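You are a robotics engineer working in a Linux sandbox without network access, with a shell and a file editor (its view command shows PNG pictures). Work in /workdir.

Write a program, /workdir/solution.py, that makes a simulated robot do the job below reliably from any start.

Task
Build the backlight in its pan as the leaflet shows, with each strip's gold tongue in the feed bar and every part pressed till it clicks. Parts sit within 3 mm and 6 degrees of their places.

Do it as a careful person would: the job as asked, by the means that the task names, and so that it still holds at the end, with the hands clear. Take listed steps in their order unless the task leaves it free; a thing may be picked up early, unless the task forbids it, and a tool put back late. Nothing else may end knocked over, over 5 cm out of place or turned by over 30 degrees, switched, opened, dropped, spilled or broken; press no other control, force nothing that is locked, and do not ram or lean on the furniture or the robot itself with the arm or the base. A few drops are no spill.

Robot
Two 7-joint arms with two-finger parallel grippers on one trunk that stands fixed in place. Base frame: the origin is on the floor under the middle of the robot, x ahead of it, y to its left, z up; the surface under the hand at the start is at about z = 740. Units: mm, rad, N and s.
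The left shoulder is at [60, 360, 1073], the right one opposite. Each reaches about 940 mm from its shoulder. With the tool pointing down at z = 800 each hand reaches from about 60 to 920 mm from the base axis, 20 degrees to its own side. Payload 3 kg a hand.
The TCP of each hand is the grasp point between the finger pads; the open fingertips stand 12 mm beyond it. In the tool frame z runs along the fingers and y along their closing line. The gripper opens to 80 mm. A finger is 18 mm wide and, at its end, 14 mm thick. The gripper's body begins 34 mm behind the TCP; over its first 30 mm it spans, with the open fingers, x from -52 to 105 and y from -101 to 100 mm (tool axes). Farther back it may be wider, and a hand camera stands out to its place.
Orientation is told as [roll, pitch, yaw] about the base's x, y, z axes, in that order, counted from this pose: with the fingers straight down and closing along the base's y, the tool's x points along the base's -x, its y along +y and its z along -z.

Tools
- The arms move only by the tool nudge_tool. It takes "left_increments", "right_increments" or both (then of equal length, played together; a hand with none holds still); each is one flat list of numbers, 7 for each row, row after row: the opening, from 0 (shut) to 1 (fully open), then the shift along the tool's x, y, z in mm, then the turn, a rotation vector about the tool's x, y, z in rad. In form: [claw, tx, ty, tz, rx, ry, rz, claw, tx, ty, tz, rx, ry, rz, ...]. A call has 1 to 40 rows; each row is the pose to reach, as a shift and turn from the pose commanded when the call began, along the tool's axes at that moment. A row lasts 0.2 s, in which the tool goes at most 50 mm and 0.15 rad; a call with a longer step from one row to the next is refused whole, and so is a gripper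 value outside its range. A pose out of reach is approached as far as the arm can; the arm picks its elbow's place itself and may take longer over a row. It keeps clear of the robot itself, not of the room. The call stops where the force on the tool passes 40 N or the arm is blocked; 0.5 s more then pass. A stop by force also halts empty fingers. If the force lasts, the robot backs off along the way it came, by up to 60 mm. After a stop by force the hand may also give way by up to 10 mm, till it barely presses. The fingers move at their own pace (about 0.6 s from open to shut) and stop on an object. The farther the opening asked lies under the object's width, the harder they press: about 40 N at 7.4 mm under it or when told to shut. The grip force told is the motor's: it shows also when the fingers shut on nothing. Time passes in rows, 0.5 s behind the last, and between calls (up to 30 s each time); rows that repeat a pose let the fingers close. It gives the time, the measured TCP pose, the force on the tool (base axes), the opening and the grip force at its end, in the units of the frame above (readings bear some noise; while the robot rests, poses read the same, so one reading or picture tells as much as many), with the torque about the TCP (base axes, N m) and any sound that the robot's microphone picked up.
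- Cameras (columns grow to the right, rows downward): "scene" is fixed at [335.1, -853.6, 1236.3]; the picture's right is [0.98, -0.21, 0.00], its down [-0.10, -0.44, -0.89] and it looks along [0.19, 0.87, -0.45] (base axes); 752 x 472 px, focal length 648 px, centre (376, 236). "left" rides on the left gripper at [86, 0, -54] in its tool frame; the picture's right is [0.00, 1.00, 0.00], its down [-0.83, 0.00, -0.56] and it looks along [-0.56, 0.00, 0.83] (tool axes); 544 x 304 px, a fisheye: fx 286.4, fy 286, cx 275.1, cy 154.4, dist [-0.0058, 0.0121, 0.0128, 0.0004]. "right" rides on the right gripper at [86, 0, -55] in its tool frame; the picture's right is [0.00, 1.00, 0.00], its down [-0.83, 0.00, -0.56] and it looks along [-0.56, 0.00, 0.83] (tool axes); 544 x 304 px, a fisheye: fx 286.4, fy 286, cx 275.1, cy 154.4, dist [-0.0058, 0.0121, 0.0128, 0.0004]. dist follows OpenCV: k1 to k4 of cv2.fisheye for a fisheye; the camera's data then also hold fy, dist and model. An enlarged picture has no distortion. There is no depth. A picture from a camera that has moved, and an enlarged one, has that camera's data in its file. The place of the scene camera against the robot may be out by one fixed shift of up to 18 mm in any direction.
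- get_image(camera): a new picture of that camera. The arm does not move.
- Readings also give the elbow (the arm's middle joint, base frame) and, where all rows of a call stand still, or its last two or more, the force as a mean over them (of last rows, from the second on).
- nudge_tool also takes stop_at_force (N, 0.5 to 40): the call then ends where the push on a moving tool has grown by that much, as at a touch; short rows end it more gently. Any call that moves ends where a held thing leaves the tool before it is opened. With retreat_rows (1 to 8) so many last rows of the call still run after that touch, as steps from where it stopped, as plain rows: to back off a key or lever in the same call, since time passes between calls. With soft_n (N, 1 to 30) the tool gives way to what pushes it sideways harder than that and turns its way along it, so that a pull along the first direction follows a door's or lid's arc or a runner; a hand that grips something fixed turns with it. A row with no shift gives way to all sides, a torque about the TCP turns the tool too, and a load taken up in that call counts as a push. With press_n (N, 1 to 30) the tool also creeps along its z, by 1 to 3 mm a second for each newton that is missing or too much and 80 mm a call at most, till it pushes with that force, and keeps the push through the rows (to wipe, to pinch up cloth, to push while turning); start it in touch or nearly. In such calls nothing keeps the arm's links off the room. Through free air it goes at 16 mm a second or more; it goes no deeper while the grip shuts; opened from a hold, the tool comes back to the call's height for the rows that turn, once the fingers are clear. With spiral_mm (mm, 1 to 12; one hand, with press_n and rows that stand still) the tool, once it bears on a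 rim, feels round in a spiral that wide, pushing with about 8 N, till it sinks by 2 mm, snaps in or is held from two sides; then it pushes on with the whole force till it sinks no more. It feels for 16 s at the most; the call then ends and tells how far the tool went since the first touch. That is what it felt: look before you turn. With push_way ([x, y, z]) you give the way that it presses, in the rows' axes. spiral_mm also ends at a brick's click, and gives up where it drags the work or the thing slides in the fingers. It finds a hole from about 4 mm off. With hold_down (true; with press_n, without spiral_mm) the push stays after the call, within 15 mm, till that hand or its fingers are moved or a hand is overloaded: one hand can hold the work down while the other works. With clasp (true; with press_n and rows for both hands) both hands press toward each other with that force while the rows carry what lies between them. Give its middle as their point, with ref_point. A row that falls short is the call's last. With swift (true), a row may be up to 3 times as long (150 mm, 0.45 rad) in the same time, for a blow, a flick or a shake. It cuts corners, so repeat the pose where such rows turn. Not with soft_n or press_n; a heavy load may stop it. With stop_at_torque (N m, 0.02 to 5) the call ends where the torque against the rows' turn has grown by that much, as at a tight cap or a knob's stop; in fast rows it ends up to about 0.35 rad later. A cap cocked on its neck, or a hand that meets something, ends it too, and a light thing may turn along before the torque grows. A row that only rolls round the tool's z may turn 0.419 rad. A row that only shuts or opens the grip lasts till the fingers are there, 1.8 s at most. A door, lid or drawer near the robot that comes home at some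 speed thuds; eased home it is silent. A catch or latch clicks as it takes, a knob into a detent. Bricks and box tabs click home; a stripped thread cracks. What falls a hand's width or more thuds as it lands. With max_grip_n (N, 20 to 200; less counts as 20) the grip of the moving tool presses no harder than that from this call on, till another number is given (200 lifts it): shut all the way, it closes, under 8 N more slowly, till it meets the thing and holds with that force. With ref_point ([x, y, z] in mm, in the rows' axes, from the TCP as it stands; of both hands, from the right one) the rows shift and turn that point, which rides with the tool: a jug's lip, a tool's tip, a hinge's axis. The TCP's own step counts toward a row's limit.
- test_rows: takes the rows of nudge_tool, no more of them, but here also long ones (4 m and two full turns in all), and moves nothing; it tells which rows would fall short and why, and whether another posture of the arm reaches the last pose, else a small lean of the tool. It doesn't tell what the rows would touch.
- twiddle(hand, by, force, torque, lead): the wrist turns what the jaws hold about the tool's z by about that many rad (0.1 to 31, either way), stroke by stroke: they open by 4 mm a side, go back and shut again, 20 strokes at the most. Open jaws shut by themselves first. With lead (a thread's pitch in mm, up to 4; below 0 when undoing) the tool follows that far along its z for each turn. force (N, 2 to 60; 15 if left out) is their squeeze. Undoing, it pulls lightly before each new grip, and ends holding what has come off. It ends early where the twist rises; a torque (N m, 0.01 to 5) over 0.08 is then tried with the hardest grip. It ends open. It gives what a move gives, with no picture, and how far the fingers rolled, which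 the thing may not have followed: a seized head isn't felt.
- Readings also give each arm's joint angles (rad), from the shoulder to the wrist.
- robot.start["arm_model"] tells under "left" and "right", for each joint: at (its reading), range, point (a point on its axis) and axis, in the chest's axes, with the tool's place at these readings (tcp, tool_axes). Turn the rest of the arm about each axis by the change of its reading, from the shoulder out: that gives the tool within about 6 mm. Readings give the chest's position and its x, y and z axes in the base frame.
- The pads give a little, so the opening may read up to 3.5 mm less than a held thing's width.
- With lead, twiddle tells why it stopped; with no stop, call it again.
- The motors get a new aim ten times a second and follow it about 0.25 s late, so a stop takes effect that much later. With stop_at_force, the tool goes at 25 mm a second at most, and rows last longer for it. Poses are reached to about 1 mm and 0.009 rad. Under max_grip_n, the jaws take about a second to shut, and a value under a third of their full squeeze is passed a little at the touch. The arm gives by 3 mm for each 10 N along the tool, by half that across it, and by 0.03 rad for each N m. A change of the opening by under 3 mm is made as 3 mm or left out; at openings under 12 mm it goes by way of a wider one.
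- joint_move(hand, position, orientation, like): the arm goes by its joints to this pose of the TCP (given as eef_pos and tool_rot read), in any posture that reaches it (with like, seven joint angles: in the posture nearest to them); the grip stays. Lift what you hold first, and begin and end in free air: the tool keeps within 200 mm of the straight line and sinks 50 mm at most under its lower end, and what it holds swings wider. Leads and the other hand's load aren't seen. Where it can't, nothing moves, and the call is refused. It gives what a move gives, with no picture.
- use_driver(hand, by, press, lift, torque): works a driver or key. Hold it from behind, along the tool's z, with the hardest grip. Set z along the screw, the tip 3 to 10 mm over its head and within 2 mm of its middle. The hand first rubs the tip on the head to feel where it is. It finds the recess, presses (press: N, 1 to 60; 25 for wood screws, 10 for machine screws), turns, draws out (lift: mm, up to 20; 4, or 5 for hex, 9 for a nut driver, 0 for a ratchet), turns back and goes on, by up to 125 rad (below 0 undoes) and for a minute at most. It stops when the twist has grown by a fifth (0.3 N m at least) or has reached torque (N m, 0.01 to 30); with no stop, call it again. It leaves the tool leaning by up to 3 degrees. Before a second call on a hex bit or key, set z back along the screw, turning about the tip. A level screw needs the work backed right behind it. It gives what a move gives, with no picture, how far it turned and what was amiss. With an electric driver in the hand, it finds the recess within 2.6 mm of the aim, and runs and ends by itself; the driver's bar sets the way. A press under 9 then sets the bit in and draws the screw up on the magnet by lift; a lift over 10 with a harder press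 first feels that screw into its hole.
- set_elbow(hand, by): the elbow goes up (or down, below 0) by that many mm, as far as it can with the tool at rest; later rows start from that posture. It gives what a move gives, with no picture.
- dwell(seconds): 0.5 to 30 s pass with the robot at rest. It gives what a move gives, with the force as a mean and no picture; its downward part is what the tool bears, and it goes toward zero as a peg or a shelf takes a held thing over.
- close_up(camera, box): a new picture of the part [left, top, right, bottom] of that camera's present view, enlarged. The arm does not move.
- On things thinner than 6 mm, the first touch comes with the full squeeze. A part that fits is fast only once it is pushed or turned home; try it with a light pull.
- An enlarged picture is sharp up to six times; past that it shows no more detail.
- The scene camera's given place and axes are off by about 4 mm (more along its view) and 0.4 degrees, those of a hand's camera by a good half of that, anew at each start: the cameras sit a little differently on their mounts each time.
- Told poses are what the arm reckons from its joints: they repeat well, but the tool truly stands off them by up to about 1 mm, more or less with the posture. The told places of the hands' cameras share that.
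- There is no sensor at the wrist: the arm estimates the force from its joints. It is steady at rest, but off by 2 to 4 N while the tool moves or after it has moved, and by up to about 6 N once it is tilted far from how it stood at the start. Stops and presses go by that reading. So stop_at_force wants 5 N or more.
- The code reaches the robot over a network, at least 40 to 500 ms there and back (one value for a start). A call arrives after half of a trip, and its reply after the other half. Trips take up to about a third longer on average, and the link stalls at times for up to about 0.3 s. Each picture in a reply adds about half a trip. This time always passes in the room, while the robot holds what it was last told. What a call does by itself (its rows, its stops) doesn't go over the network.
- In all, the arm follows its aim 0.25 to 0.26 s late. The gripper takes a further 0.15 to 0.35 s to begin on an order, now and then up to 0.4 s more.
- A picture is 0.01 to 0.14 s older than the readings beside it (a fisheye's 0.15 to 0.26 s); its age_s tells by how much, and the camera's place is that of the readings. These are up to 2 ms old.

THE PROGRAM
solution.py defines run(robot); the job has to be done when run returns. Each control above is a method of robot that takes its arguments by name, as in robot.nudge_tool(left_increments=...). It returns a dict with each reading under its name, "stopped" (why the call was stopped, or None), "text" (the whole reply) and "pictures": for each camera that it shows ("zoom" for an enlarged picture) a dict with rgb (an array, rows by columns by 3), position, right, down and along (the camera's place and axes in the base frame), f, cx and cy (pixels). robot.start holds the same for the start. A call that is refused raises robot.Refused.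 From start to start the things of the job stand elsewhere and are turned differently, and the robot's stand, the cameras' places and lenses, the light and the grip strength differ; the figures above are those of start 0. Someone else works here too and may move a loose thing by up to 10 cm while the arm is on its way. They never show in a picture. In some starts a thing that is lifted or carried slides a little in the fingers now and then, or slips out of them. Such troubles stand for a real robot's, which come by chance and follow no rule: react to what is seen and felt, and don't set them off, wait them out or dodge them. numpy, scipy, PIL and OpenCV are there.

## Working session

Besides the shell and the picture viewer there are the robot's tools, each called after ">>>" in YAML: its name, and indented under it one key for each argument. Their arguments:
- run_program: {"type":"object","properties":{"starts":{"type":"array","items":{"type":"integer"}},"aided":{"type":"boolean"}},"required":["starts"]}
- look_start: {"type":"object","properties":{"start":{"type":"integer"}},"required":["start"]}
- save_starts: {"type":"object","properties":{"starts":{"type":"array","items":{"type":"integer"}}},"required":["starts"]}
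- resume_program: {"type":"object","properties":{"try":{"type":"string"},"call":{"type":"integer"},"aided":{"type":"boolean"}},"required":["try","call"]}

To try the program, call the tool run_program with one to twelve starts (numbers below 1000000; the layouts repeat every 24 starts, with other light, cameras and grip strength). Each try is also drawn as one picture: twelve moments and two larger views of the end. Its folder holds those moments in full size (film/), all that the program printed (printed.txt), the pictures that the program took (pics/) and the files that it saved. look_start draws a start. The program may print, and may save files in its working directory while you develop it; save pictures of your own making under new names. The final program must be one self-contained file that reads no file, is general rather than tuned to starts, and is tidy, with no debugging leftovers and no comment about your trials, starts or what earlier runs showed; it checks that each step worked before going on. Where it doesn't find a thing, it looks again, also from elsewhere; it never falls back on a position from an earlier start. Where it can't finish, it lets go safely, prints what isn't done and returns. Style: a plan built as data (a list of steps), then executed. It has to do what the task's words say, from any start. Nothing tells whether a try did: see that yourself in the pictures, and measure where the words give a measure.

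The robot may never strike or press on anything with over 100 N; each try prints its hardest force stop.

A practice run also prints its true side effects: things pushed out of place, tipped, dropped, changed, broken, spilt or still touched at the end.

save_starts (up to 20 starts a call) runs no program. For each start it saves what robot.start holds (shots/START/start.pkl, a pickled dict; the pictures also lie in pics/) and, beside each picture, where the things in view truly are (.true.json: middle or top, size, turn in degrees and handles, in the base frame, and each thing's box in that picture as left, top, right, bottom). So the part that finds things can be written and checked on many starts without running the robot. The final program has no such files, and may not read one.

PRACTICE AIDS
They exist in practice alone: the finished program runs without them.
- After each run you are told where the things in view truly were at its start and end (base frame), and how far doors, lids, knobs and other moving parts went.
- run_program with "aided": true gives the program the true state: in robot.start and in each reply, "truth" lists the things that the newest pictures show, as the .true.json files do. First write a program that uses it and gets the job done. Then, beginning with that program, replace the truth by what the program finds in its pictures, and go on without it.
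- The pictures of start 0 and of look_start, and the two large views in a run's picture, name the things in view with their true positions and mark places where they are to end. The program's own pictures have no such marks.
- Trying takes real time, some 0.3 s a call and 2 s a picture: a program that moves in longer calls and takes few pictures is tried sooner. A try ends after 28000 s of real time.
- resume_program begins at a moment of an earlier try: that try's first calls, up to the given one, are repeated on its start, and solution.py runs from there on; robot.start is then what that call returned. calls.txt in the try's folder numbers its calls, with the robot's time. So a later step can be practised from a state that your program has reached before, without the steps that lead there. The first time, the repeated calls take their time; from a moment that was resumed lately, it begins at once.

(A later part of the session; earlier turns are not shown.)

>>> run_program:
  starts: [0,2,3,8,10,13,18,21,9,23]

```text
start 0: the program ran to its end; ended at 1313 s after 642 calls; force stops 0; side effects: none; picture: runs/017_start0/film.png
truly, at the start (base frame, mm): green feed bar middle [469.0, 40.0, 769.0], turned 0.0 degrees; short light strip middle [639.0, 104.0, 768.0], turned 0.0 degrees; short light strip middle [639.0, 150.0, 768.0], turned -180.0 degrees; short light strip middle [639.0, 196.0, 768.0], turned 0.0 degrees; short light strip middle [639.0, -284.0, 768.0], turned -180.0 degrees; white support pin middle [450.0, -289.0, 760.0], turned -145.0 degrees; white support pin middle [503.0, 43.0, 763.0], turned 81.0 degrees; white support pin middle [443.0, -80.0, 763.0], turned 1.0 degrees; white support pin middle [512.0, -132.0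, 763.0], turned 133.0 degrees; white support pin middle [472.0, -364.0, 763.0], turned -75.0 degrees; black end rail middle [637.0, -332.0, 758.0], turned -90.0 degrees; black end rail middle [637.0, -378.0, 758.0], turned -90.0 degrees; blue screen spray middle [472.0, -440.0, 795.0], turned -90.0 degrees; red screen brush middle [468.0, 322.0, 785.0], turned -90.0 degrees; green polish jar middle [472.0, 262.0, 769.0], turned -90.0 degrees; yellow swab tube middle [468.0, -498.0, 780.0], turned -90.0 degrees
truly, at the end (base frame, mm): green feed bar middle [469.0, 41.0, 769.0], turned 0.0 degrees; short light strip middle [639.0, 105.0, 768.0], turned 0.0 degrees; short light strip middle [639.0, 151.0, 768.0], turned 180.0 degrees; short light strip middle [639.0, 197.0, 768.0], turned 0.0 degrees; short light strip middle [638.0, -283.0, 768.0], turned 180.0 degrees; white support pin middle [586.0, -174.0, 768.0], turned 61.0 degrees; white support pin middle [634.0, -94.0, 768.0], turned 80.0 degrees; white support pin middle [682.0, -14.0, 768.0], turned 3.0 degrees; white support pin middle [586.0, -14.0, 768.0], turned 133.0 degrees; white support pin middle [682.0, -174.0, 768.0], turned -121.0 degrees; black end rail middle [636.0, -331.0, 758.0], turned -90.0 degrees; black end rail middle [636.0, -378.0, 758.0], turned -90.0 degrees; yellow swab tube middle [468.0, -498.0, 780.0], turned -90.0 degrees; blue screen spray middle [472.0, -440.0, 795.0], turned -90.0 degrees; red screen brush middle [468.0, 322.0, 785.0], turned -90.0 degrees; grey replacement remote middle [537.0, 555.0, 749.0], turned 2.0 degrees
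support pin at (0, -5) of the pan: the fallen pin does not stay upright
support pin at (0, -5) of the pan: the right arm was stopped in row 3 (right hand): the force on the tool changed by as much as was asked; the commanded pose now lies on the row's line, as far along as the tool got
support pin at (-48, 75) of the pan: the right arm was stopped in row 3 (right hand): the force on the tool changed by as much as was asked; the commanded pose now lies on the row's line, as far along as the tool got
support pin at (-48, -85) of the pan: the fingers met something on their way down to the support pin
seated 5 real 1541 cpu 85

start 2: the program ran to its end; ended at 773 s after 447 calls; force stops 0; side effects: none; picture: runs/017_start2/film.png
truly, at the start (base frame, mm): green feed bar middle [319.0, 40.0, 769.0], turned 0.0 degrees; short light strip middle [489.0, 104.0, 768.0], turned 0.0 degrees; short light strip middle [489.0, 150.0, 768.0], turned -180.0 degrees; short light strip middle [489.0, 196.0, 768.0], turned 0.0 degrees; short light strip middle [489.0, -284.0, 768.0], turned -180.0 degrees; white support pin middle [288.0, -9.0, 763.0], turned -94.0 degrees; white support pin middle [359.0, -244.0, 763.0], turned -108.0 degrees; white support pin middle [375.0, -360.0, 763.0], turned 87.0 degrees; white support pin middle [350.0, -144.0, 763.0], turned 156.0 degrees; white support pin middle [266.0, -224.0, 746.0], turned 88.0 degrees; black end rail middle [487.0, -332.0, 758.0], turned -90.0 degrees; black end rail middle [565.0, -369.0, 758.0], turned 94.0 degrees; backlight leaflet middle [732.0, -90.0, 885.0], turned -90.0 degrees; backlight pan middle [485.0, -90.0, 765.0], turned -90.0 degrees; screen care caddy middle [502.0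, 335.0, 755.0], turned -90.0 degrees; green job board middle [557.0, -90.0, 752.0], turned -90.0 degrees
truly, at the end (base frame, mm): green feed bar middle [319.0, 40.0, 769.0], turned 0.0 degrees; short light strip middle [489.0, 104.0, 768.0], turned 0.0 degrees; short light strip middle [489.0, 150.0, 768.0], turned -180.0 degrees; short light strip middle [489.0, 196.0, 768.0], turned 0.0 degrees; short light strip middle [489.0, -284.0, 768.0], turned -180.0 degrees; white support pin middle [533.0, -15.0, 768.0], turned -78.0 degrees; white support pin middle [437.0, -15.0, 768.0], turned 39.0 degrees; white support pin middle [533.0, -175.0, 768.0], turned 72.0 degrees; white support pin middle [485.0, -95.0, 768.0], turned -96.0 degrees; white support pin middle [437.0, -175.0, 768.0], turned -66.0 degrees; black end rail middle [487.0, -332.0, 758.0], turned -90.0 degrees; black end rail middle [565.0, -369.0, 758.0], turned 94.0 degrees; blue screen spray middle [322.0, -440.0, 795.0], turned -90.0 degrees; yellow swab tube middle [318.0, -498.0, 780.0], turned -90.0 degrees; red screen brush middle [318.0, 322.0, 785.0], turned -90.0 degrees; grey replacement remote middle [387.0, 555.0, 749.0], turned 2.0 degrees
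seated 5 real 951 cpu 39

start 3: the program ran to its end; ended at 1287 s after 680 calls; force stops 0; side effects: none; picture: runs/017_start3/film.png
truly, at the start (base frame, mm): green feed bar middle [319.0, 140.0, 769.0], turned 0.0 degrees; short light strip middle [489.0, 204.0, 768.0], turned 0.0 degrees; short light strip middle [489.0, 250.0, 768.0], turned 180.0 degrees; short light strip middle [489.0, 296.0, 768.0], turned 0.0 degrees; short light strip middle [489.0, -184.0, 768.0], turned 180.0 degrees; white support pin middle [358.0, 142.0, 763.0], turned -28.0 degrees; white support pin middle [334.0, 8.0, 763.0], turned -63.0 degrees; white support pin middle [345.0, -33.0, 763.0], turned 90.0 degrees; white support pin middle [292.0, -53.0, 763.0], turned 176.0 degrees; white support pin middle [364.0, -95.0, 763.0], turned -89.0 degrees; black end rail middle [487.0, -232.0, 758.0], turned -90.0 degrees; black end rail middle [487.0, -278.0, 758.0], turned -90.0 degrees; backlight leaflet middle [732.0, 10.0, 885.0], turned -90.0 degrees; screen care caddy middle [502.0, 435.0, 755.0], turned -90.0 degrees; orange dust blower middle [632.0, -355.0, 792.0], turned -90.0 degrees; red screen brush middle [318.0, 422.0, 785.0], turned -90.0 degrees
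truly, at the end (base frame, mm): green feed bar middle [319.0, 140.0, 769.0], turned 0.0 degrees; short light strip middle [489.0, 204.0, 768.0], turned 0.0 degrees; short light strip middle [489.0, 250.0, 768.0], turned 180.0 degrees; short light strip middle [489.0, 296.0, 768.0], turned 0.0 degrees; short light strip middle [489.0, -184.0, 768.0], turned 180.0 degrees; white support pin middle [485.0, 5.0, 768.0], turned 151.0 degrees; white support pin middle [533.0, 85.0, 768.0], turned -80.0 degrees; white support pin middle [352.0, -260.0, 758.0], turned -139.0 degrees; white support pin middle [533.0, -75.0, 768.0], turned 175.0 degrees; white support pin middle [324.0, -119.0, 768.0], turned -179.0 degrees; black end rail middle [487.0, -232.0, 758.0], turned -90.0 degrees; black end rail middle [487.0, -278.0, 758.0], turned -90.0 degrees; red screen brush middle [318.0, 422.0, 785.0], turned -90.0 degrees; yellow swab tube middle [318.0, -398.0, 780.0], turned -90.0 degrees; blue screen spray middle [322.0, -340.0, 795.0], turned -90.0 degrees; green polish jar middle [322.0, 362.0, 769.0], turned -90.0 degrees
support pin at (-48, 75) of the pan: the support pin is not rightly in the fingers
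support pin at (-48, 75) of the pan: the support pin is no longer where it was seen
support pin at (-48, 75) of the pan: the support pin is no longer where it was seen
support pin at (-48, 75) of the pan: the support pin is no longer where it was seen
support pin at (-48, 75) of the pan: the support pin does not go into its seat
support pin at (-48, 75) of the pan: the support pin does not go into its seat
seated 3 real 1494 cpu 86

start 8: the program ran to its end; ended at 1520 s after 764 calls; force stops 0; side effects: none; picture: runs/017_start8/film.png
truly, at the start (base frame, mm): green feed bar middle [319.0, 90.0, 769.0], turned 0.0 degrees; short light strip middle [489.0, 154.0, 768.0], turned 0.0 degrees; short light strip middle [489.0, 200.0, 768.0], turned 180.0 degrees; short light strip middle [489.0, 246.0, 768.0], turned 0.0 degrees; short light strip middle [489.0, -234.0, 768.0], turned 180.0 degrees; white support pin middle [341.0, -54.0, 763.0], turned -9.0 degrees; white support pin middle [326.0, -196.0, 763.0], turned 31.0 degrees; white support pin middle [363.0, -129.0, 763.0], turned -18.0 degrees; white support pin middle [285.0, -178.0, 763.0], turned 58.0 degrees; white support pin middle [362.0, -158.0, 763.0], turned -87.0 degrees; black end rail middle [487.0, -282.0, 758.0], turned -90.0 degrees; black end rail middle [487.0, -328.0, 758.0], turned -90.0 degrees; orange dust blower middle [632.0, -405.0, 792.0], turned -90.0 degrees; backlight leaflet middle [732.0, -40.0, 885.0], turned -90.0 degrees; screen care caddy middle [502.0, 385.0, 755.0], turned -90.0 degrees; green job board middle [557.0, -40.0, 752.0], turned -90.0 degrees
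truly, at the end (base frame, mm): green feed bar middle [319.0, 90.0, 769.0], turned 0.0 degrees; short light strip middle [489.0, 154.0, 768.0], turned 0.0 degrees; short light strip middle [489.0, 200.0, 768.0], turned 180.0 degrees; short light strip middle [489.0, 246.0, 768.0], turned 0.0 degrees; short light strip middle [489.0, -234.0, 768.0], turned 180.0 degrees; white support pin middle [437.0, -125.0, 768.0], turned 99.0 degrees; white support pin middle [533.0, -125.0, 768.0], turned -45.0 degrees; white support pin middle [437.0, 35.0, 768.0], turned -3.0 degrees; white support pin middle [533.0, 35.0, 768.0], turned 58.0 degrees; white support pin middle [485.0, -45.0, 768.0], turned 31.0 degrees; black end rail middle [487.0, -282.0, 758.0], turned -90.0 degrees; black end rail middle [487.0, -328.0, 758.0], turned -90.0 degrees; yellow swab tube middle [318.0, -448.0, 780.0], turned -90.0 degrees; blue screen spray middle [322.0, -390.0, 795.0], turned -90.0 degrees; red screen brush middle [318.0, 372.0, 785.0], turned -90.0 degrees; purple screen cloth middle [463.0, -450.0, 759.0], its own corners [[395.0, -360.0, 759.0], [468.0, -442.0, 741.0], [516.0, -496.0, 741.0], [491.0, -347.0, 740.0]], 24% lying open
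support pin at (0, -5) of the pan: the fallen pin does not stay upright
support pin at (0, -5) of the pan: the right arm was stopped in row 2 (right hand): the force on the tool changed by as much as was asked; the commanded pose now lies on the row's line, as far along as the tool got
support pin at (-48, 75) of the pan: the support pin does not go into its seat
seated 5 real 1683 cpu 73

start 10: the program ran to its end; ended at 1008 s after 599 calls; force stops 0; side effects: none; picture: runs/017_start10/film.png
truly, at the start (base frame, mm): green feed bar middle [369.0, 40.0, 769.0], turned 0.0 degrees; short light strip middle [539.0, 104.0, 768.0], turned 0.0 degrees; short light strip middle [539.0, 150.0, 768.0], turned 180.0 degrees; short light strip middle [539.0, 196.0, 768.0], turned 0.0 degrees; short light strip middle [539.0, -284.0, 768.0], turned 180.0 degrees; white support pin middle [404.0, -93.0, 763.0], turned -139.0 degrees; white support pin middle [397.0, -192.0, 763.0], turned -164.0 degrees; white support pin middle [343.0, -230.0, 763.0], turned 123.0 degrees; white support pin middle [340.0, -94.0, 763.0], turned 116.0 degrees; white support pin middle [390.0, -119.0, 758.0], turned 113.0 degrees; black end rail middle [537.0, -332.0, 758.0], turned -90.0 degrees; black end rail middle [537.0, -378.0, 758.0], turned -90.0 degrees; screen care caddy middle [552.0, 335.0, 755.0], turned -90.0 degrees; caddy leaflet middle [797.0, 440.0, 873.0], turned -90.0 degrees; backlight leaflet middle [782.0, -90.0, 885.0], turned -90.0 degrees; green polish jar middle [372.0, 262.0, 769.0], turned -90.0 degrees
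truly, at the end (base frame, mm): green feed bar middle [369.0, 40.0, 769.0], turned 0.0 degrees; short light strip middle [539.0, 104.0, 768.0], turned 0.0 degrees; short light strip middle [539.0, 150.0, 768.0], turned 180.0 degrees; short light strip middle [539.0, 196.0, 768.0], turned 0.0 degrees; short light strip middle [539.0, -284.0, 768.0], turned 180.0 degrees; white support pin middle [487.0, -15.0, 768.0], turned -53.0 degrees; white support pin middle [535.0, -95.0, 768.0], turned 25.0 degrees; white support pin middle [583.0, -175.0, 768.0], turned 123.0 degrees; white support pin middle [583.0, -15.0, 768.0], turned 116.0 degrees; white support pin middle [487.0, -175.0, 768.0], turned -63.0 degrees; black end rail middle [537.0, -332.0, 758.0], turned -90.0 degrees; black end rail middle [537.0, -378.0, 758.0], turned -90.0 degrees; blue screen spray middle [372.0, -440.0, 795.0], turned -90.0 degrees; yellow swab tube middle [368.0, -498.0, 780.0], turned -90.0 degrees; red screen brush middle [368.0, 322.0, 785.0], turned -90.0 degrees; grey replacement remote middle [437.0, 555.0, 749.0], turned 2.0 degrees
support pin at (-48, -85) of the pan: the right arm was stopped in row 3 (right hand): the force on the tool changed by as much as was asked; the commanded pose now lies on the row's line, as far along as the tool got
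support pin at (-48, -85) of the pan: the fallen pin does not stay upright
seated 5 real 1223 cpu 63

start 13: the program ran to its end; ended at 1160 s after 659 calls; force stops 0; side effects: none; picture: runs/017_start13/film.png
truly, at the start (base frame, mm): green feed bar middle [519.0, 40.0, 769.0], turned 0.0 degrees; short light strip middle [689.0, 104.0, 768.0], turned 0.0 degrees; short light strip middle [689.0, 150.0, 768.0], turned 180.0 degrees; short light strip middle [689.0, 196.0, 768.0], turned 0.0 degrees; short light strip middle [689.0, -284.0, 768.0], turned 180.0 degrees; white support pin middle [543.0, -339.0, 763.0], turned 23.0 degrees; white support pin middle [543.0, -149.0, 763.0], turned 107.0 degrees; white support pin middle [554.0, -375.0, 763.0], turned -3.0 degrees; white support pin middle [514.0, -92.0, 763.0], turned 95.0 degrees; white support pin middle [469.0, -316.0, 746.0], turned -147.0 degrees; black end rail middle [687.0, -332.0, 758.0], turned -90.0 degrees; black end rail middle [687.0, -378.0, 758.0], turned -90.0 degrees; blue screen spray middle [522.0, -440.0, 795.0], turned -90.0 degrees; green polish jar middle [522.0, 262.0, 769.0], turned -90.0 degrees; yellow swab tube middle [518.0, -498.0, 780.0], turned -90.0 degrees; red screen brush middle [518.0, 322.0, 785.0], turned -90.0 degrees
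truly, at the end (base frame, mm): green feed bar middle [519.0, 40.0, 769.0], turned 0.0 degrees; short light strip middle [689.0, 104.0, 768.0], turned 0.0 degrees; short light strip middle [689.0, 150.0, 768.0], turned 180.0 degrees; short light strip middle [689.0, 196.0, 768.0], turned 0.0 degrees; short light strip middle [689.0, -284.0, 768.0], turned 180.0 degrees; white support pin middle [475.0, -329.0, 749.0], turned 78.0 degrees; white support pin middle [685.0, -95.0, 768.0], turned 172.0 degrees; white support pin middle [733.0, -175.0, 768.0], turned 135.0 degrees; white support pin middle [733.0, -15.0, 768.0], turned 122.0 degrees; white support pin middle [469.0, -313.0, 746.0], turned -143.0 degrees; black end rail middle [687.0, -332.0, 758.0], turned -90.0 degrees; black end rail middle [687.0, -378.0, 758.0], turned -90.0 degrees; yellow swab tube middle [518.0, -498.0, 780.0], turned -90.0 degrees; blue screen spray middle [522.0, -440.0, 795.0], turned -90.0 degrees; red screen brush middle [518.0, 322.0, 785.0], turned -90.0 degrees; grey replacement remote middle [587.0, 555.0, 749.0], turned 2.0 degrees
support pin at (0, -5) of the pan: the fingers met something on their way down to the support pin
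support pin at (-48, 75) of the pan: the fingers met something on their way down to the support pin
support pin at (-48, 75) of the pan: the fingers met something on their way down to the support pin
support pin at (-48, 75) of the pan: the fingers met something on their way down to the support pin
support pin at (-48, 75) of the pan: the fingers met something on their way down to the support pin
support pin at (-48, 75) of the pan: the fingers met something on their way down to the support pin
support pin at (-48, 75) of the pan: the support pin is no longer where it was seen
seated 3 real 1432 cpu 107

start 18: the program ran to its end; ended at 2125 s after 1226 calls; force stops 1, the hardest at 48 N; side effects: none; picture: runs/017_start18/film.png
truly, at the start (base frame, mm): green feed bar middle [319.0, 140.0, 769.0], turned 0.0 degrees; short light strip middle [489.0, 204.0, 768.0], turned 0.0 degrees; short light strip middle [489.0, 250.0, 768.0], turned 180.0 degrees; short light strip middle [489.0, 296.0, 768.0], turned 0.0 degrees; short light strip middle [489.0, -184.0, 768.0], turned 180.0 degrees; white support pin middle [319.0, 7.0, 763.0], turned -4.0 degrees; white support pin middle [342.0, -103.0, 763.0], turned -137.0 degrees; white support pin middle [319.0, -249.0, 763.0], turned 68.0 degrees; white support pin middle [371.0, -253.0, 763.0], turned -162.0 degrees; white support pin middle [304.0, -75.0, 763.0], turned 130.0 degrees; black end rail middle [487.0, -232.0, 758.0], turned -90.0 degrees; black end rail middle [487.0, -278.0, 758.0], turned -90.0 degrees; backlight leaflet middle [732.0, 10.0, 885.0], turned -90.0 degrees; green polish jar middle [322.0, 362.0, 769.0], turned -90.0 degrees; screen care caddy middle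 [502.0, 435.0, 755.0], turned -90.0 degrees; red screen brush middle [318.0, 422.0, 785.0], turned -90.0 degrees
truly, at the end (base frame, mm): green feed bar middle [319.0, 140.0, 769.0], turned 0.0 degrees; short light strip middle [489.0, 204.0, 768.0], turned 0.0 degrees; short light strip middle [489.0, 250.0, 768.0], turned -180.0 degrees; short light strip middle [489.0, 296.0, 768.0], turned 0.0 degrees; short light strip middle [489.0, -184.0, 768.0], turned -180.0 degrees; white support pin middle [533.0, -75.0, 768.0], turned 102.0 degrees; white support pin middle [437.0, -75.0, 768.0], turned 41.0 degrees; white support pin middle [485.0, 5.0, 768.0], turned 1.0 degrees; white support pin middle [437.0, 85.0, 768.0], turned -179.0 degrees; white support pin middle [533.0, 85.0, 768.0], turned 115.0 degrees; black end rail middle [487.0, -232.0, 758.0], turned -90.0 degrees; black end rail middle [487.0, -278.0, 758.0], turned -90.0 degrees; red screen brush middle [318.0, 422.0, 785.0], turned -90.0 degrees; yellow swab tube middle [318.0, -398.0, 780.0], turned -90.0 degrees; blue screen spray middle [322.0, -340.0, 795.0], turned -90.0 degrees; green polish jar middle [322.0, 374.0, 769.0], turned -89.0 degrees
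support pin at (48, 75) of the pan: the left arm was stopped in row 13 (left hand): the force on the tool passed its limit at 48 N (the readings are from after the stop); the commanded pose is now the measured one
support pin at (48, -85) of the pan: the fingers met something on their way down to the support pin
support pin at (48, -85) of the pan: the support pin does not go into its seat
support pin at (48, -85) of the pan: the support pin does not go into its seat
support pin at (0, -5) of the pan: the support pin does not go into its seat
support pin at (-48, 75) of the pan: the support pin does not go into its seat
support pin at (-48, 75) of the pan: the support pin is not rightly in the fingers
support pin at (-48, 75) of the pan: the fingers met something on their way down to the support pin
support pin at (-48, 75) of the pan: the right arm was stopped in row 3 (right hand): the force on the tool changed by as much as was asked; the commanded pose now lies on the row's line, as far along as the tool got
seated 5 real 2589 cpu 125

start 21: the program ran to its end; ended at 1034 s after 569 calls; force stops 0; side effects: none; picture: runs/017_start21/film.png
truly, at the start (base frame, mm): green feed bar middle [319.0, 140.0, 769.0], turned 0.0 degrees; short light strip middle [489.0, 204.0, 768.0], turned 0.0 degrees; short light strip middle [489.0, 250.0, 768.0], turned 180.0 degrees; short light strip middle [489.0, 296.0, 768.0], turned 0.0 degrees; short light strip middle [489.0, -184.0, 768.0], turned 180.0 degrees; white support pin middle [287.0, 116.0, 763.0], turned -25.0 degrees; white support pin middle [352.0, -259.0, 763.0], turned 22.0 degrees; white support pin middle [284.0, 76.0, 763.0], turned 84.0 degrees; white support pin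 middle [328.0, -93.0, 763.0], turned 107.0 degrees; white support pin middle [287.0, -47.0, 763.0], turned -174.0 degrees; black end rail middle [487.0, -232.0, 758.0], turned -90.0 degrees; black end rail middle [487.0, -278.0, 758.0], turned -90.0 degrees; backlight leaflet middle [732.0, 10.0, 885.0], turned -90.0 degrees; orange dust blower middle [632.0, -355.0, 792.0], turned -90.0 degrees; screen care caddy middle [502.0, 435.0, 755.0], turned -90.0 degrees; caddy leaflet middle [747.0, 540.0, 873.0], turned -90.0 degrees
truly, at the end (base frame, mm): green feed bar middle [319.0, 140.0, 769.0], turned 0.0 degrees; short light strip middle [489.0, 204.0, 768.0], turned 0.0 degrees; short light strip middle [489.0, 250.0, 768.0], turned 180.0 degrees; short light strip middle [489.0, 296.0, 768.0], turned 0.0 degrees; short light strip middle [489.0, -184.0, 768.0], turned 180.0 degrees; white support pin middle [485.0, 5.0, 768.0], turned -78.0 degrees; white support pin middle [437.0, 85.0, 768.0], turned -36.0 degrees; white support pin middle [533.0, 85.0, 768.0], turned 84.0 degrees; white support pin middle [437.0, -75.0, 768.0], turned -173.0 degrees; white support pin middle [533.0, -75.0, 768.0], turned -173.0 degrees; black end rail middle [487.0, -232.0, 758.0], turned -90.0 degrees; black end rail middle [487.0, -278.0, 758.0], turned -90.0 degrees; yellow swab tube middle [318.0, -398.0, 780.0], turned -90.0 degrees; blue screen spray middle [322.0, -340.0, 795.0], turned -90.0 degrees; green polish jar middle [322.0, 362.0, 769.0], turned -90.0 degrees; purple screen cloth middle [463.0, -400.0, 759.0], its own corners [[395.0, -309.0, 759.0], [468.0, -392.0, 741.0], [516.0, -446.0, 741.0], [491.0, -297.0, 740.0]], 24% lying open
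support pin at (-48, 75) of the pan: the support pin does not go into its seat
seated 5 real 1236 cpu 50

start 9: the program ran to its end; ended at 918 s after 497 calls; force stops 0; side effects: none; picture: runs/017_start9/film.png
truly, at the start (base frame, mm): green feed bar middle [519.0, 190.0, 769.0], turned 0.0 degrees; short light strip middle [689.0, 254.0, 768.0], turned 0.0 degrees; short light strip middle [689.0, 300.0, 768.0], turned -180.0 degrees; short light strip middle [689.0, 346.0, 768.0], turned 0.0 degrees; short light strip middle [689.0, -134.0, 768.0], turned -180.0 degrees; white support pin middle [554.0, -37.0, 763.0], turned 97.0 degrees; white support pin middle [546.0, -83.0, 763.0], turned -39.0 degrees; white support pin middle [488.0, 25.0, 763.0], turned -128.0 degrees; white support pin middle [536.0, -188.0, 763.0], turned 77.0 degrees; white support pin middle [565.0, -221.0, 763.0], turned -11.0 degrees; black end rail middle [685.0, -172.0, 758.0], turned 84.0 degrees; black end rail middle [696.0, -228.0, 758.0], turned -94.0 degrees; blue screen spray middle [522.0, -290.0, 795.0], turned -90.0 degrees; yellow swab tube middle [518.0, -348.0, 780.0], turned -90.0 degrees; green polish jar middle [522.0, 412.0, 769.0], turned -90.0 degrees; red screen brush middle [518.0, 472.0, 785.0], turned -90.0 degrees
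truly, at the end (base frame, mm): green feed bar middle [519.0, 190.0, 769.0], turned 0.0 degrees; short light strip middle [689.0, 254.0, 768.0], turned 0.0 degrees; short light strip middle [689.0, 300.0, 768.0], turned -180.0 degrees; short light strip middle [689.0, 346.0, 768.0], turned 0.0 degrees; short light strip middle [689.0, -134.0, 768.0], turned -180.0 degrees; white support pin middle [733.0, 135.0, 768.0], turned 98.0 degrees; white support pin middle [637.0, -25.0, 768.0], turned 117.0 degrees; white support pin middle [733.0, -25.0, 768.0], turned -128.0 degrees; white support pin middle [685.0, 55.0, 768.0], turned 137.0 degrees; white support pin middle [637.0, 135.0, 768.0], turned 155.0 degrees; black end rail middle [685.0, -172.0, 758.0], turned 84.0 degrees; black end rail middle [696.0, -228.0, 758.0], turned -94.0 degrees; red screen brush middle [518.0, 472.0, 785.0], turned -90.0 degrees; green polish jar middle [522.0, 412.0, 769.0], turned -90.0 degrees; yellow swab tube middle [518.0, -348.0, 780.0], turned -90.0 degrees; blue screen spray middle [522.0, -290.0, 795.0], turned -90.0 degrees
seated 5 real 1090 cpu 46

start 23: the program ran to its end; ended at 819 s after 424 calls; force stops 0; side effects: none; picture: runs/017_start23/film.png
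truly, at the start (base frame, mm): green feed bar middle [419.0, -10.0, 769.0], turned 0.0 degrees; short light strip middle [589.0, 54.0, 768.0], turned 0.0 degrees; short light strip middle [589.0, 100.0, 768.0], turned -180.0 degrees; short light strip middle [589.0, 146.0, 768.0], turned 0.0 degrees; short light strip middle [589.0, -334.0, 768.0], turned -180.0 degrees; white support pin middle [384.0, -315.0, 763.0], turned -165.0 degrees; white support pin middle [387.0, -410.0, 763.0], turned -78.0 degrees; white support pin middle [451.0, -89.0, 763.0], turned 31.0 degrees; white support pin middle [430.0, -417.0, 763.0], turned 164.0 degrees; white support pin middle [412.0, -293.0, 763.0], turned 7.0 degrees; black end rail middle [587.0, -382.0, 758.0], turned -90.0 degrees; black end rail middle [587.0, -428.0, 758.0], turned -90.0 degrees; blue screen spray middle [422.0, -490.0, 795.0], turned -90.0 degrees; yellow swab tube middle [418.0, -548.0, 780.0], turned -90.0 degrees; green polish jar middle [422.0, 212.0, 769.0], turned -90.0 degrees; screen care caddy middle [602.0, 285.0, 755.0], turned -90.0 degrees
truly, at the end (base frame, mm): green feed bar middle [419.0, -10.0, 769.0], turned 0.0 degrees; short light strip middle [589.0, 54.0, 768.0], turned 0.0 degrees; short light strip middle [589.0, 100.0, 768.0], turned -180.0 degrees; short light strip middle [589.0, 146.0, 768.0], turned 0.0 degrees; short light strip middle [589.0, -334.0, 768.0], turned -180.0 degrees; white support pin middle [633.0, -65.0, 768.0], turned -167.0 degrees; white support pin middle [633.0, -225.0, 768.0], turned -34.0 degrees; white support pin middle [537.0, -225.0, 768.0], turned -156.0 degrees; white support pin middle [585.0, -145.0, 768.0], turned 120.0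 degrees; white support pin middle [537.0, -65.0, 768.0], turned -81.0 degrees; black end rail middle [587.0, -382.0, 758.0], turned -90.0 degrees; black end rail middle [587.0, -428.0, 758.0], turned -90.0 degrees; blue screen spray middle [422.0, -490.0, 795.0], turned -90.0 degrees; yellow swab tube middle [418.0, -548.0, 780.0], turned -90.0 degrees; grey replacement remote middle [487.0, 505.0, 749.0], turned 2.0 degrees; red screen brush middle [418.0, 272.0, 785.0], turned -90.0 degrees
seated 5 real 975 cpu 46
```

```bash
cd /workdir; for s in 0 2 3 8 10 13 18 21 9 23; do echo "== $s"; grep -E "ARC|  pin |holder|  down|press|PRINT|untangled|EVENT" runs/017_start$s/log.txt | cut -c1-110 | awk '{printf "%s | ", $0} END {print ""}' | sed 's/\[v[0-9]* c[0-9]*\] *//g; s/  */ /g' | cut -c1-1500; done | head -c 14000
```

```text
== 0
pin [-162.6 -273.83 11.7 ] [0. 0. 1.] 1.0 | pin [-185.75 -198.41 8.2 ] [-0.47 0.54 -0.7 ] 0.94 | pin [-123.15 -41.78 11.7 ] [0. 0. 1.] 0.96 | pin [-192.19 9.72 11.7 ] [0. 0. 1.] 1.0 | pin [-132.59 132.7 11.7 ] [0. 0. 1.] 0.95 | pin [-121.82 132.89 6.5 ] [1. 0.01 0. ] 0.9 | pin [-191.58 9.65 11.7 ] [0. 0. 1.] 1.0 | pin [-115.12 -42.2 7.09] [ 0.94 -0.02 0.34] 0.97 | pin [-185.71 -198.48 8.2 ] [-0.48 0.54 -0.7 ] 0.95 | pin [-162.48 -274.03 11.7 ] [0. 0. 1.] 0.99 | down 1.19 [-0.01 0.37 1.19 2. 0. 1.35] 0 | press 24 0.77 [0.05 0.36] 0 [-0.2 0.9 3.2] | press 30 -0.93 [1.34 1.58] 1 [-4.8 -2.1 23.2] | down 1.47 [ 0.03 -0.05 1.47 0.02 -0.02 3.99] 1 | press 24 -0.58 [ 1.38 -0.1 ] 1 [0.4 0.5 3.7] | pin [-129.71 -251.33 6.5 ] [-0.25 0.97 0. ] 0.95 | pin [-174.73 -265.59 6.5 ] [0. 1. 0.] 0.81 | holder [ 1.84 -0.63 0. ] 0.49 | down 4.4 [ 1.74 0.29 4.04 -1.99 2.77 6.95] 2 | holder [ 1.42 -0.65 0. ] 0.52 | down 3.7 [ 1.61 0.31 3.68 3.34 0.76 -4.1 ] 2 |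 ARC False | pin [-159.41 -173.84 16.53] [ 0.61 -0.02 0.79] 0.96 | holder [ 0.23 -0.35 0. ] 0.49 | down 3.28 [ 0.04 -0.09 3.28 -1.14 -0.24 0.92] 2 | ARC False | PRINT support pin at (0, -5) of the pan: the fallen pin does not stay upright | pin [-115.38 -42.24 7.24] [ 0.94 -0.01 0.34] 0.96 | pin [-165.23 -128.06 11.7 ] [0. 0. 1.] 0.76 | pin [-185.81 -198.64 8.2 ] [-0.47 0.54 -0.7 ] 0.92 | PRINT support pin at (0, -5) of the pan: the right arm was stopped in row 3 (right hand): the force | pin [-115.14 -41.63 6.97] [0.94 0.03 0.33] 0.98 | pin [
== 2
pin [-109.95 -269.81 11.7 ] [0. 0. 1.] 1.0 | pin [-126.07 -153.91 11.7 ] [0. 0. 1.] 1.0 | pin [-219.65 -134.53 -5.5 ] [-1. -0. 0.] 0.85 | pin [-134.6 -54.2 11.7] [0. 0. 1.] 0.99 | pin [-197.05 80.75 11.7 ] [0. 0. 1.] 1.0 | untangled [-0.14 -0.8 -0.25 2.81 -0.2 1.13 -0.23] [-0.3 0.2 -0.2 2. 2. -2. ] | pin [-196.77 81.27 11.7 ] [0. 0. 1.] 0.97 | pin [-145.07 -53.96 6.5 ] [-1. 0. 0.] 0.94 | pin [-136.46 -154.88 6.5 ] [-1. -0.09 0. ] 0.95 | pin [-219.58 -134.43 -5.5 ] [-1. 0.04 0. ] 0.87 | pin [-109.81 -270.04 11.7 ] [0. 0. 1.] 1.0 | down 4.97 [-0.17 0.33 4.97 4. -2. -1.42] 0 | down 4.89 [0.59 0.76 4.89 3.99 0. 5.45] 0 | down 1.31 [-0.02 0.34 1.31 3.99 0. 7.01] 0 | press 24 -0.49 [1.11 0.06] 1 [-0.9 -0.5 3. ] | down 1.79 [-0.73 0.27 1.79 1. 0. -0.09] 1 | press 24 -0.31 [ 0.88 -0.28] 1 [-0.6 -1.3 2.8] | untangled [-0.14 -0.8 -0.25 2.81 -0.2 1.13 -0.23] [-0.1 -0.5 0.2 -2. 2. -2. ] | holder [ 0.61 -1.3 0. ] 0.56 | down 2.47 [ 0.89 -0.33 2.31 -0.16 -1.21 3.12] 2 | ARC False | pin [-165.34 -35.41 14.2 ] [0. 0. 1.] 0.93 | untangled [-0.02 -0.83 -0.37 2.81 -0.3 1.15 -0.15] [-0.3 -0.3 -0.1 0. 2. 0. ] | down 1.0 [ 0.34 -0.08 1. 0. 3. -1.16] 2 | press 24 -0.4 [1.1 0.64] 1 [ 0.4 -2.4 3.1] | holder [ 1.76 -0.77 0. ] 0.56 | down 4.58 [1.7 0.1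 4.25 5.44 3.8 1.63] 3 | holder [ 2.01 -0.8 0. ] 0.47 | down 4.85 [ 2.74 0.15 4.45 -2.38 -1.21 4.41] 3 | holder [ 1.45 -0.45 0. ] 0.57 | down 4.08 [ 1.08 -0.25 3.63 -7.35 -1.21 -0.19] 3 | ARC False | pin [-165.2 -35.27 14.2 ] [0. 0. 1.] 0.98 | down 0.15 [
== 3
pin [-121.13 -105.21 11.7 ] [0. 0. 1.] 1.0 | pin [-140.25 -43.51 11.7 ] [0. 0. 1.] 1.0 | pin [-192.92 -63.53 11.7 ] [0. 0. 1.] 1.0 | pin [-151.31 -2.46 11.7 ] [0. 0. 1.] 1.0 | pin [-127.64 131.52 11.7 ] [0. 0. 1.] 0.99 | pin [-110.48 -103.82 6.5 ] [1. 0.08 0. ] 0.96 | pin [-130.54 -44.21 6.5 ] [ 1. -0.02 0. ] 0.97 | pin [-151.14 -2.63 11.7 ] [0. 0. 1.] 1.0 | pin [-193.05 -63.52 11.7 ] [0. 0. 1.] 1.0 | pin [-136.96 132.23 6.5 ] [-1. 0.02 0. ] 0.98 | down 1.65 [-0.62 0.09 1.65 2.01 -1.01 3.65] 0 | press 24 -0.07 [0.15 0.83] 1 [0.2 0. 3.8] | down 1.81 [-0.34 -0.06 1.81 -0.01 0.02 -5.07] 1 | press 24 -0.48 [0.58 0.88] 1 [-0.2 -2.8 4.5] | pin [-145.59 -250.11 6.5 ] [0.01 1. 0. ] 0.85 | holder [ 2.38 -0.12 0. ] 0.55 | down 5.05 [ 1.94 0.09 4.66 -0.22 3.8 0.23] 2 | holder [ 2.59 -0.34 0. ] 0.59 | down 5.6 [ 3.36 -0.09 5. -0.22 3.8 0.23] 2 | holder [ 2.93 -0.43 0. ] 0.61 | down 4.8 [ 0.95 0.7 4.47 -1.44 -5.2 2.08] 2 | holder [ 3.05 -0.11 0. ] 0.55 | down 5.33 [ 4.37 -0.12 4.7 -5.44 -0.21 2.08] 2 | holder [ 2.8 -0.56 0. ] 0.54 | down 3.07 [-1.15 0.52 3.06 5.99 0.79 -1.61] 2 | ARC False | pin [-165.28 -81.68 14.2 ] [0. 0. 1.] 0.99 | down 1.21 [-0.29 -0.16 1.21 0.01 -0. 1.49] 2 | press 24 -0.2 [1.07 0.17] 1 [ 1.1 -1.2 1.1] | untangled [-0.06 -0.82 -0.33 2.81 -0.26 1.14 -0.18] [0.1 0.6 0.1 1. 2. 2. ] | pin [-144.63 -253.74 6.5 ] [-0.26 0.97 0. ] 0.98 | pin [-143.5 -256.92 6.5 ] [-0.28 0.96 0. ] 0.98 | PRINT support pin at (-48, 75) of the pan: the support pin is not rightly in the finger
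== 8
pin [-122.87 -118.11 11.7 ] [0. 0. 1.] 1.0 | pin [-121.85 -89.2 11.7 ] [0. 0. 1.] 0.99 | pin [-159. -156.08 11.7 ] [0. 0. 1.] 0.98 | pin [-199.63 -138. 11.7 ] [0. 0. 1.] 0.99 | pin [-144.14 -14.13 11.7 ] [0. 0. 1.] 0.96 | untangled [-0.14 -0.8 -0.26 2.81 -0.2 1.12 -0.23] [-0.2 -0.5 0.3 2. -2. -2. ] | pin [-153.59 -15.33 6.5 ] [-1. -0.03 0. ] 0.98 | pin [-114.71 -96.64 6.5 ] [ 0.72 -0.69 0. ] 0.9 | pin [-129.19 -125. 6.5 ] [-0.72 -0.69 0. ] 0.93 | pin [-158.71 -156.21 11.7 ] [0. 0. 1.] 0.98 | pin [-199.73 -138.09 11.7 ] [0. 0. 1.] 1.0 | down 1.51 [ 0.18 0.1 1.51 -0. -1. 0.18] 0 | press 24 -0.5 [0.56 0.68] 1 [-0.7 0.5 3.5] | down 1.14 [ 0.11 0.11 1.14 3.01 -0.02 -3.88] 1 | press 24 -0.73 [ 0.72 -0.02] 1 [-0.4 -0.4 4.2] | pin [-141.42 -264.53 6.5 ] [-0.25 0.97 0. ] 0.95 | holder [ 1.99 -0.53 0. ] 0.51 | down 4.26 [ 1.05 0.1 4.18 -3.06 4.79 3.81] 2 | holder [ 2.16 -0.48 0. ] 0.57 | down 4.69 [ 2.31 0.26 4.45 1.46 2.78 -4.51] 2 | holder [ 1.81 -0.47 0. ] 0.6 | down 3.91 [ 0.9 -0.26 3.53 3.95 2.8 3.79] 2 | ARC True | pin [-146.33 -72.58 8.2 ] [ 0.28 -0.66 -0.7 ] 0.97 | pin [-145.01 -250.17 6.5 ] [0.01 1. 0. ] 0.79 | holder [ 1.52 -0.16 0. ] 0.52 | down 4.28 [1.53 0.54 3.99 1.36 1.8 0.68] 2 | holder [ 1.59 -0.51 0. ] 0.57 | down 4.66 [ 2.37 -0.21 4.39 1.58 -7.21 -1.14] 2 | holder [ 1.86 -0.76 0. ] 0.61 | down 5.02 [ 1.91 0.05 4.3 0.97 1.8 -0.24] 2 | holder [ 1.94 -0.51 0. ] 0.61 | down 5.06 [ 4.02 -1.1 4.55 -0.64 1.8 0.68] 2 | holder [ 1.97 -0.4 0. ] 0.56 | down 2.25 [-1.71 0.49 2.4
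== 10
pin [-138.2 -101.92 11.7 ] [0. 0. 1.] 0.97 | pin [-192.22 -139.8 11.7 ] [0. 0. 1.] 1.0 | pin [-144.83 -28.12 6.5 ] [0.92 0.39 0. ] 0.88 | pin [-195.34 -3.76 11.7 ] [0. 0. 1.] 1.0 | pin [-131.39 -3. 11.7 ] [0. 0. 1.] 0.98 | pin [-140.99 -4.35 6.5 ] [-0.98 -0.19 0. ] 0.93 | pin [-144.56 -27.93 6.5 ] [0.92 0.39 0. ] 0.92 | pin [-194.86 -3.89 11.7 ] [0. 0. 1.] 1.0 | pin [-148.43 -101.85 6.5 ] [-1. 0.02 0. ] 0.92 | pin [-192.04 -139.72 11.7 ] [0. 0. 1.] 1.0 | down 1.63 [-0.22 0.16 1.63 -0. 2. -0.16] 0 | press 24 0.84 [0.32 1.03] 0 [-1. -0.4 3.2] | press 30 -0.56 [0.72 1.53] 1 [-4. -5.1 25.6] | down 1.25 [-0.03 -0.25 1.25 0. -0. -0.16] 1 | press 24 -0.54 [0.82 0.36] 1 [-1.8 2.2 4.2] | holder [ 1.79 -0.13 0. ] 0.6 | down 3.62 [ 1.74 0.15 3.19 1.03 -0.19 5.33] 2 | ARC False | pin [-165.15 -80.86 14.2 ] [0. 0. 1.] 1.0 | down 1.29 [ 0.5 0.5 1.29 -0. 0. -0.34] 2 | press 24 -0.33 [1.18 0.92] 1 [0.5 0.2 1.8] | pin [-145.83 -248.96 6.5 ] [0. 1. 0.] 0.85 | holder [ 1.36 -2.19 0. ] 0.41 | down 5.29 [ 2.06 -0.11 4.87 2.7 5.77 -2.62] 3 | holder [ 1.14 -2.1 0. ] 0.51 | down 5.17 [ 2.41 -0.36 4.93 2.7 5.77 -2.62] 3 | holder [ 1.63 -1.56 0. ] 0.57 | down 5.22 [ 1.38 0.84 4.74 1.53 5.77 -5.38] 3 | holder [ 1.02 -2.42 0. ] 0.51 | down 5.41 [ 3.87 -0.05 4.99 -0.71 -6.22 -3.5 ] 3 | holder [ 1.5 -1.42 0. ] 0.56 | down 2.0 [-1.94 0.56 2.24 -1.52 -8.22 -0.75] 3 | ARC False | pin [-165.87 -219.77 14.2 ] [0. 0. 1.] 0.98 | down 4.13 [-0.65 -0.11 4.13 7. 0.99 -0.94] 3 | press 24 -0.2 [0.7 0.27] 1 [-1.1 1.2 
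== 13
pin [-131.42 -285.16 11.7 ] [0. 0. 1.] 0.99 | pin [-142.34 -248.95 11.7 ] [0. 0. 1.] 0.99 | pin [-215.81 -224.54 -5.5 ] [-0.55 0.83 0. ] 0.95 | pin [-141.98 -58.9 11.7 ] [0. 0. 1.] 1.0 | pin [-170.46 -2.09 11.7 ] [0. 0. 1.] 0.99 | pin [-171.33 -1.03 11.7 ] [0. 0. 1.] 1.0 | pin [-120.84 -107.18 6.5 ] [ 0.41 -0.91 0. ] 0.98 | pin [-133.6 -244.16 6.5 ] [0.87 0.5 0. ] 0.97 | pin [-140.28 -292.55 6.5 ] [-0.79 -0.62 0. ] 0.99 | pin [-216.36 -224.8 -5.5 ] [-0.55 0.84 0. ] 0.97 | down 1.49 [-0.18 0.25 1.49 2. 2. -0.02] 0 | press 24 0.27 [0.85 0.56] 1 [ 0.5 -0.1 1. ] | pin [-175.22 -264.49 6.5 ] [-0.01 1. 0. ] 0.89 | holder [ 3.41 -0.71 0. ] 0.53 | down 5.43 [ 1.72 -0.17 5.17 -1.88 -2.2 -2.54] 1 | holder [3.77 0.57 0. ] 0.4 | down 6.02 [ 3.2 0.04 5.52 8.07 -5.2 2.07] 1 | holder [ 3.2 -0.9 0. ] 0.44 | down 5.55 [ 1.47 -0.39 5.07 -2.88 -1.2 -2.54] 1 | holder [ 3.3 -0.79 0. ] 0.53 | down 5.72 [ 3.85 0.21 5.34 3.51 -7.21 -1.61] 1 | holder [0.85 0.44 0. ] 0.4 | down 4.22 [ 0.19 0.28 3.75 -0.71 3.79 0.24] 1 | holder [ 3.68 -0.77 0. ] 0.52 | down 6.03 [ 2.52 1.59 5.49 -0.71 3.79 0.24] 1 | holder [1.03 0.33 0. ] 0.45 | down 3.33 [ 1.24 -0.61 3.09 6.13 1.79 -2.54] 1 | ARC True | pin [-167.11 -218.19 14.2 ] [0. 0. 1.] 0.98 | down 1.22 [-0.08 0.19 1.22 1. -2. -2.2 ] 1 | press 24 0.16 [ 1.49 -0.19] 1 [-0.4 -1.4 1. ] | pin [ -21.45 -319.18 -0.25] [-0.68 -0.66 0.32] 0.24 | pin [ 96.91 331.89 15.11] [ 0.78 -0.08 -0.62] 0.35 | pin [ -14.8 -327.43 -4.9 ] [0.39 0.9 0.2 ] 0.25 | pin [ 96.39 -155.12 6.5 
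== 18
pin [-114.33 -262.91 11.7 ] [0. 0. 1.] 1.0 | pin [-166.53 -258.72 11.7 ] [0. 0. 1.] 1.0 | pin [-143.24 -112.86 11.7 ] [0. 0. 1.] 0.94 | pin [-181.1 -84.71 11.7 ] [0. 0. 1.] 0.97 | pin [-165.96 -2.79 11.7 ] [0. 0. 1.] 0.96 | untangled [-0.01 -0.83 -0.38 2.8 -0.31 1.15 -0.14] [ 0.4 -0.1 0.2 -2. 0. 0. ] | pin [-173.52 -10.37 6.5 ] [-0.71 -0.7 0. ] 0.99 | pin [-181.17 -84.99 11.7 ] [0. 0. 1.] 1.0 | pin [-153.11 -112.13 6.5 ] [-1. 0.04 0. ] 0.98 | pin [-166.23 -258.9 11.53] [-0.01 0. 1. ] 0.53 | pin [-104.06 -261.97 6.5 ] [0.98 0.19 0. ] 0.96 | untangled [-0.01 -0.84 -0.38 2.81 -0.31 1.15 -0.14] [-0.4 0.1 -0.1 -2. -2. -2. ] | pin [ 99.54 330.25 0.92] [-0.94 -0.01 0.34] 0.37 | pin [ -14.26 -320.51 13.06] [ 0.34 -0.67 0.66] 0.24 | EVENT nudge_tool None stopped in row 13 (left hand): the force on the tool passed its limit at 48 N | PRINT support pin at (48, 75) of the pan: the left arm was stopped in row 13 (left hand): the force | pin [-104.2 -262.02 6.5 ] [0.98 0.19 0. ] 0.96 | pin [-121.2 -229.24 6.5 ] [0.84 0.55 0. ] 0.98 | pin [-153.09 -112.08 6.5 ] [-1. 0.05 0. ] 0.99 | pin [-181.01 -84.98 11.7 ] [0. 0. 1.] 1.0 | pin [-173.45 -10.28 6.5 ] [-0.71 -0.7 0. ] 0.99 | down 4.31 [-0.2 0.1 4.31 3. -2. 0.85] 0 | down 5.21 [ 0.78 -0.2 5.21 3. -4. 1.01] 0 | down 1.4 [-0.1 0.01 1.4 -3.98 0.04 -8.11] 0 | press 24 1.07 [0.62 1.24] 0 [-1.6 1.2 3.7] | press 30 -0.03 [1.32 1.64] 0 [-6.2 -4.2 26.3] | PRINT support pin at (48, -85) of the pan: the fingers met something on their way down to the su
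== 21
pin [-134.84 -267.99 11.7 ] [0. 0. 1.] 0.98 | pin [-157.61 -101.4 11.7 ] [0. 0. 1.] 0.97 | pin [-198.28 -55.01 11.7 ] [0. 0. 1.] 0.98 | pin [-200.21 67.95 11.7 ] [0. 0. 1.] 0.97 | pin [-197.22 108.06 11.7 ] [0. 0. 1.] 0.98 | untangled [-0.04 -0.82 -0.34 2.81 -0.28 1.14 -0.16] [-0.2 0.3 0.2 -4. 2.01 -3. ] | untangled [-0.14 -0.8 -0.26 2.81 -0.2 1.13 -0.23] [0.1 0.1 0.6 0. 0. 0. ] | pin [-125.63 -264.64 6.5 ] [0.86 0.51 0. ] 0.95 | pin [-156.77 -112.7 6.5 ] [ 0.09 -1. 0. ] 0.88 | pin [-198.21 -56.11 11.7 ] [0. 0. 1.] 1.0 | pin [-200.67 66.98 11.7 ] [0. 0. 1.] 1.0 | pin [-187.38 107.88 6.5 ] [1. 0.01 0. ] 0.93 | down 3.59 [-0.11 0.04 3.59 -0. -0.01 3.81] 0 | press 24 -0.14 [-0.01 0.37] 1 [0.6 0.5 1.7] | down 1.17 [-0.05 0.02 1.17 -2. 1. -1.11] 1 | press 24 0.85 [1.09 1.12] 0 [-0.2 0. 4.7] | press 30 -0.35 [0.79 1.02] 1 [-0.7 -1. 3.5] | untangled [-0.14 -0.8 -0.26 2.81 -0.2 1.12 -0.23] [ 0. -0.3 -0.4 0. 0. -2. ] | pin [-159.05 -250.93 6.5 ] [-0. 1. 0.] 0.93 | holder [ 2.43 -1.58 0. ] 0.51 | down 3.85 [ 0.93 0.18 3.79 1.19 -3.23 3.59] 2 | ARC False | pin [-165.89 -171.92 14.2 ] [0. 0. 1.] 0.99 | down 0.91 [ 0.91 0.01 0.91 0. 0.03 -6.27] 2 | press 24 -0.09 [0.24 0.66] 1 [ 0. -1.2 1.1] | untangled [-0.05 -0.82 -0.34 2.81 -0.27 1.14 -0.17] [ 0.1 -0.2 -0.5 -2. -2. 2. ] | pin [-158.82 -250.14 6.5 ] [-0. 1. 0.] 0.93 | holder [ 1.51 -1.76 0. ] 0.49 | down 4.96 [ 1.42 0.44 4.79 0.61 0.78 -3.07] 3 | holder [ 1.37 -1.09 0. ] 0.5 | down 5.26 [ 2.99 0.03 4.79 -5.61 -5.2 -1.23] 3 | holder [ 1.
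== 9
pin [-121.06 -280.43 11.7 ] [0. 0. 1.] 0.99 | pin [-149.8 -247.45 11.7 ] [0. 0. 1.] 1.0 | pin [-139.56 -142.55 11.7 ] [0. 0. 1.] 1.0 | pin [-131.18 -96.55 11.7 ] [0. 0. 1.] 1.0 | pin [-197.04 -34.3 11.7 ] [0. 0. 1.] 1.0 | pin [-197.97 -34.15 11.7 ] [0. 0. 1.] 0.99 | pin [-132.24 -96.69 11.7 ] [0. 0. 1.] 1.0 | pin [-148.7 -145.37 6.5 ] [-0.97 -0.26 0. ] 0.99 | pin [-143.12 -255.7 6.5 ] [ 0.51 -0.86 0. ] 0.97 | pin [-129.57 -284.41 6.5 ] [-0.91 -0.41 0. ] 1.0 | down 4.58 [ 0.25 -0.4 4.58 -3. -2.01 1.96] 0 | down 4.78 [0.97 0.19 4.78 3.99 9. 0.9 ] 0 | down 1.1 [-0.26 0.33 1.1 6. 0. 1.92] 0 | press 24 -0.27 [1.11 0.05] 1 [ 1.3 -1.5 2. ] | down 1.04 [ 0.46 -0.33 1.04 -1.01 -3.01 -4.15] 1 | press 24 0.56 [0.87 0.62] 1 [-1.2 0.3 2.5] | pin [-144.89 -248.34 6.5 ] [0.01 1. 0. ] 0.93 | holder [ 4.53 -0.26 0. ] 0.45 | down 5.8 [ 2.12 -0.35 5.4 2.79 -0.2 -1.65] 2 | holder [ 3.88 -0.48 0. ] 0.51 | down 6.09 [ 3.05 -0.83 5.66 2.79 -0.2 -1.65] 2 | holder [ 1.58 -0.33 0. ] 0.38 | down 3.02 [ 0.02 -0.26 2.93 -0.03 -3.21 1.1 ] 2 | ARC True | pin [-166.87 -218.24 14.2 ] [0. 0. 1.] 0.99 | down 0.87 [ 0.11 -0.05 0.87 1.96 -7.01 -3.45] 2 | press 24 -0.5 [ 1.5 -0.08] 1 [ 1.6 -0.7 2.2] | pin [-145.21 -249.12 6.5 ] [0.01 1. 0. ] 0.98 | holder [ 4.33 -0.24 0. ] 0.44 | down 5.49 [ 1.72 0.06 5.23 4.19 -3.21 -0.47] 3 | holder [ 3.91 -0.32 0. ] 0.44 | down 5.47 [ 2.59 -0.16 5.18 1.83 -3.24 -5.98] 3 | holder [ 3.87 -0.21 0. ] 0.44 | down 4.99 [ 0.54 0.13 4.85 3.44 -3.25 -6.9 ] 3 | holder [ 4. -0.29 0. ] 0.
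== 23
pin [-155.33 -276.76 11.7 ] [0. 0. 1.] 0.98 | pin [-198.41 -269.84 11.7 ] [0. 0. 1.] 0.98 | pin [-200.99 -174.71 11.7 ] [0. 0. 1.] 0.99 | pin [-173.2 -152.65 11.7 ] [0. 0. 1.] 0.99 | pin [-133.52 51.46 11.7 ] [0. 0. 1.] 1.0 | pin [-143.72 49.73 6.5 ] [-1. -0.09 0. ] 0.8 | pin [-171.2 -142.9 6.5] [0.25 0.97 0. ] 0.81 | pin [-201.34 -174.33 11.7 ] [0. 0. 1.] 0.98 | pin [-198.79 -269.51 11.7 ] [0. 0. 1.] 0.98 | pin [-148.91 -268.78 6.5
```

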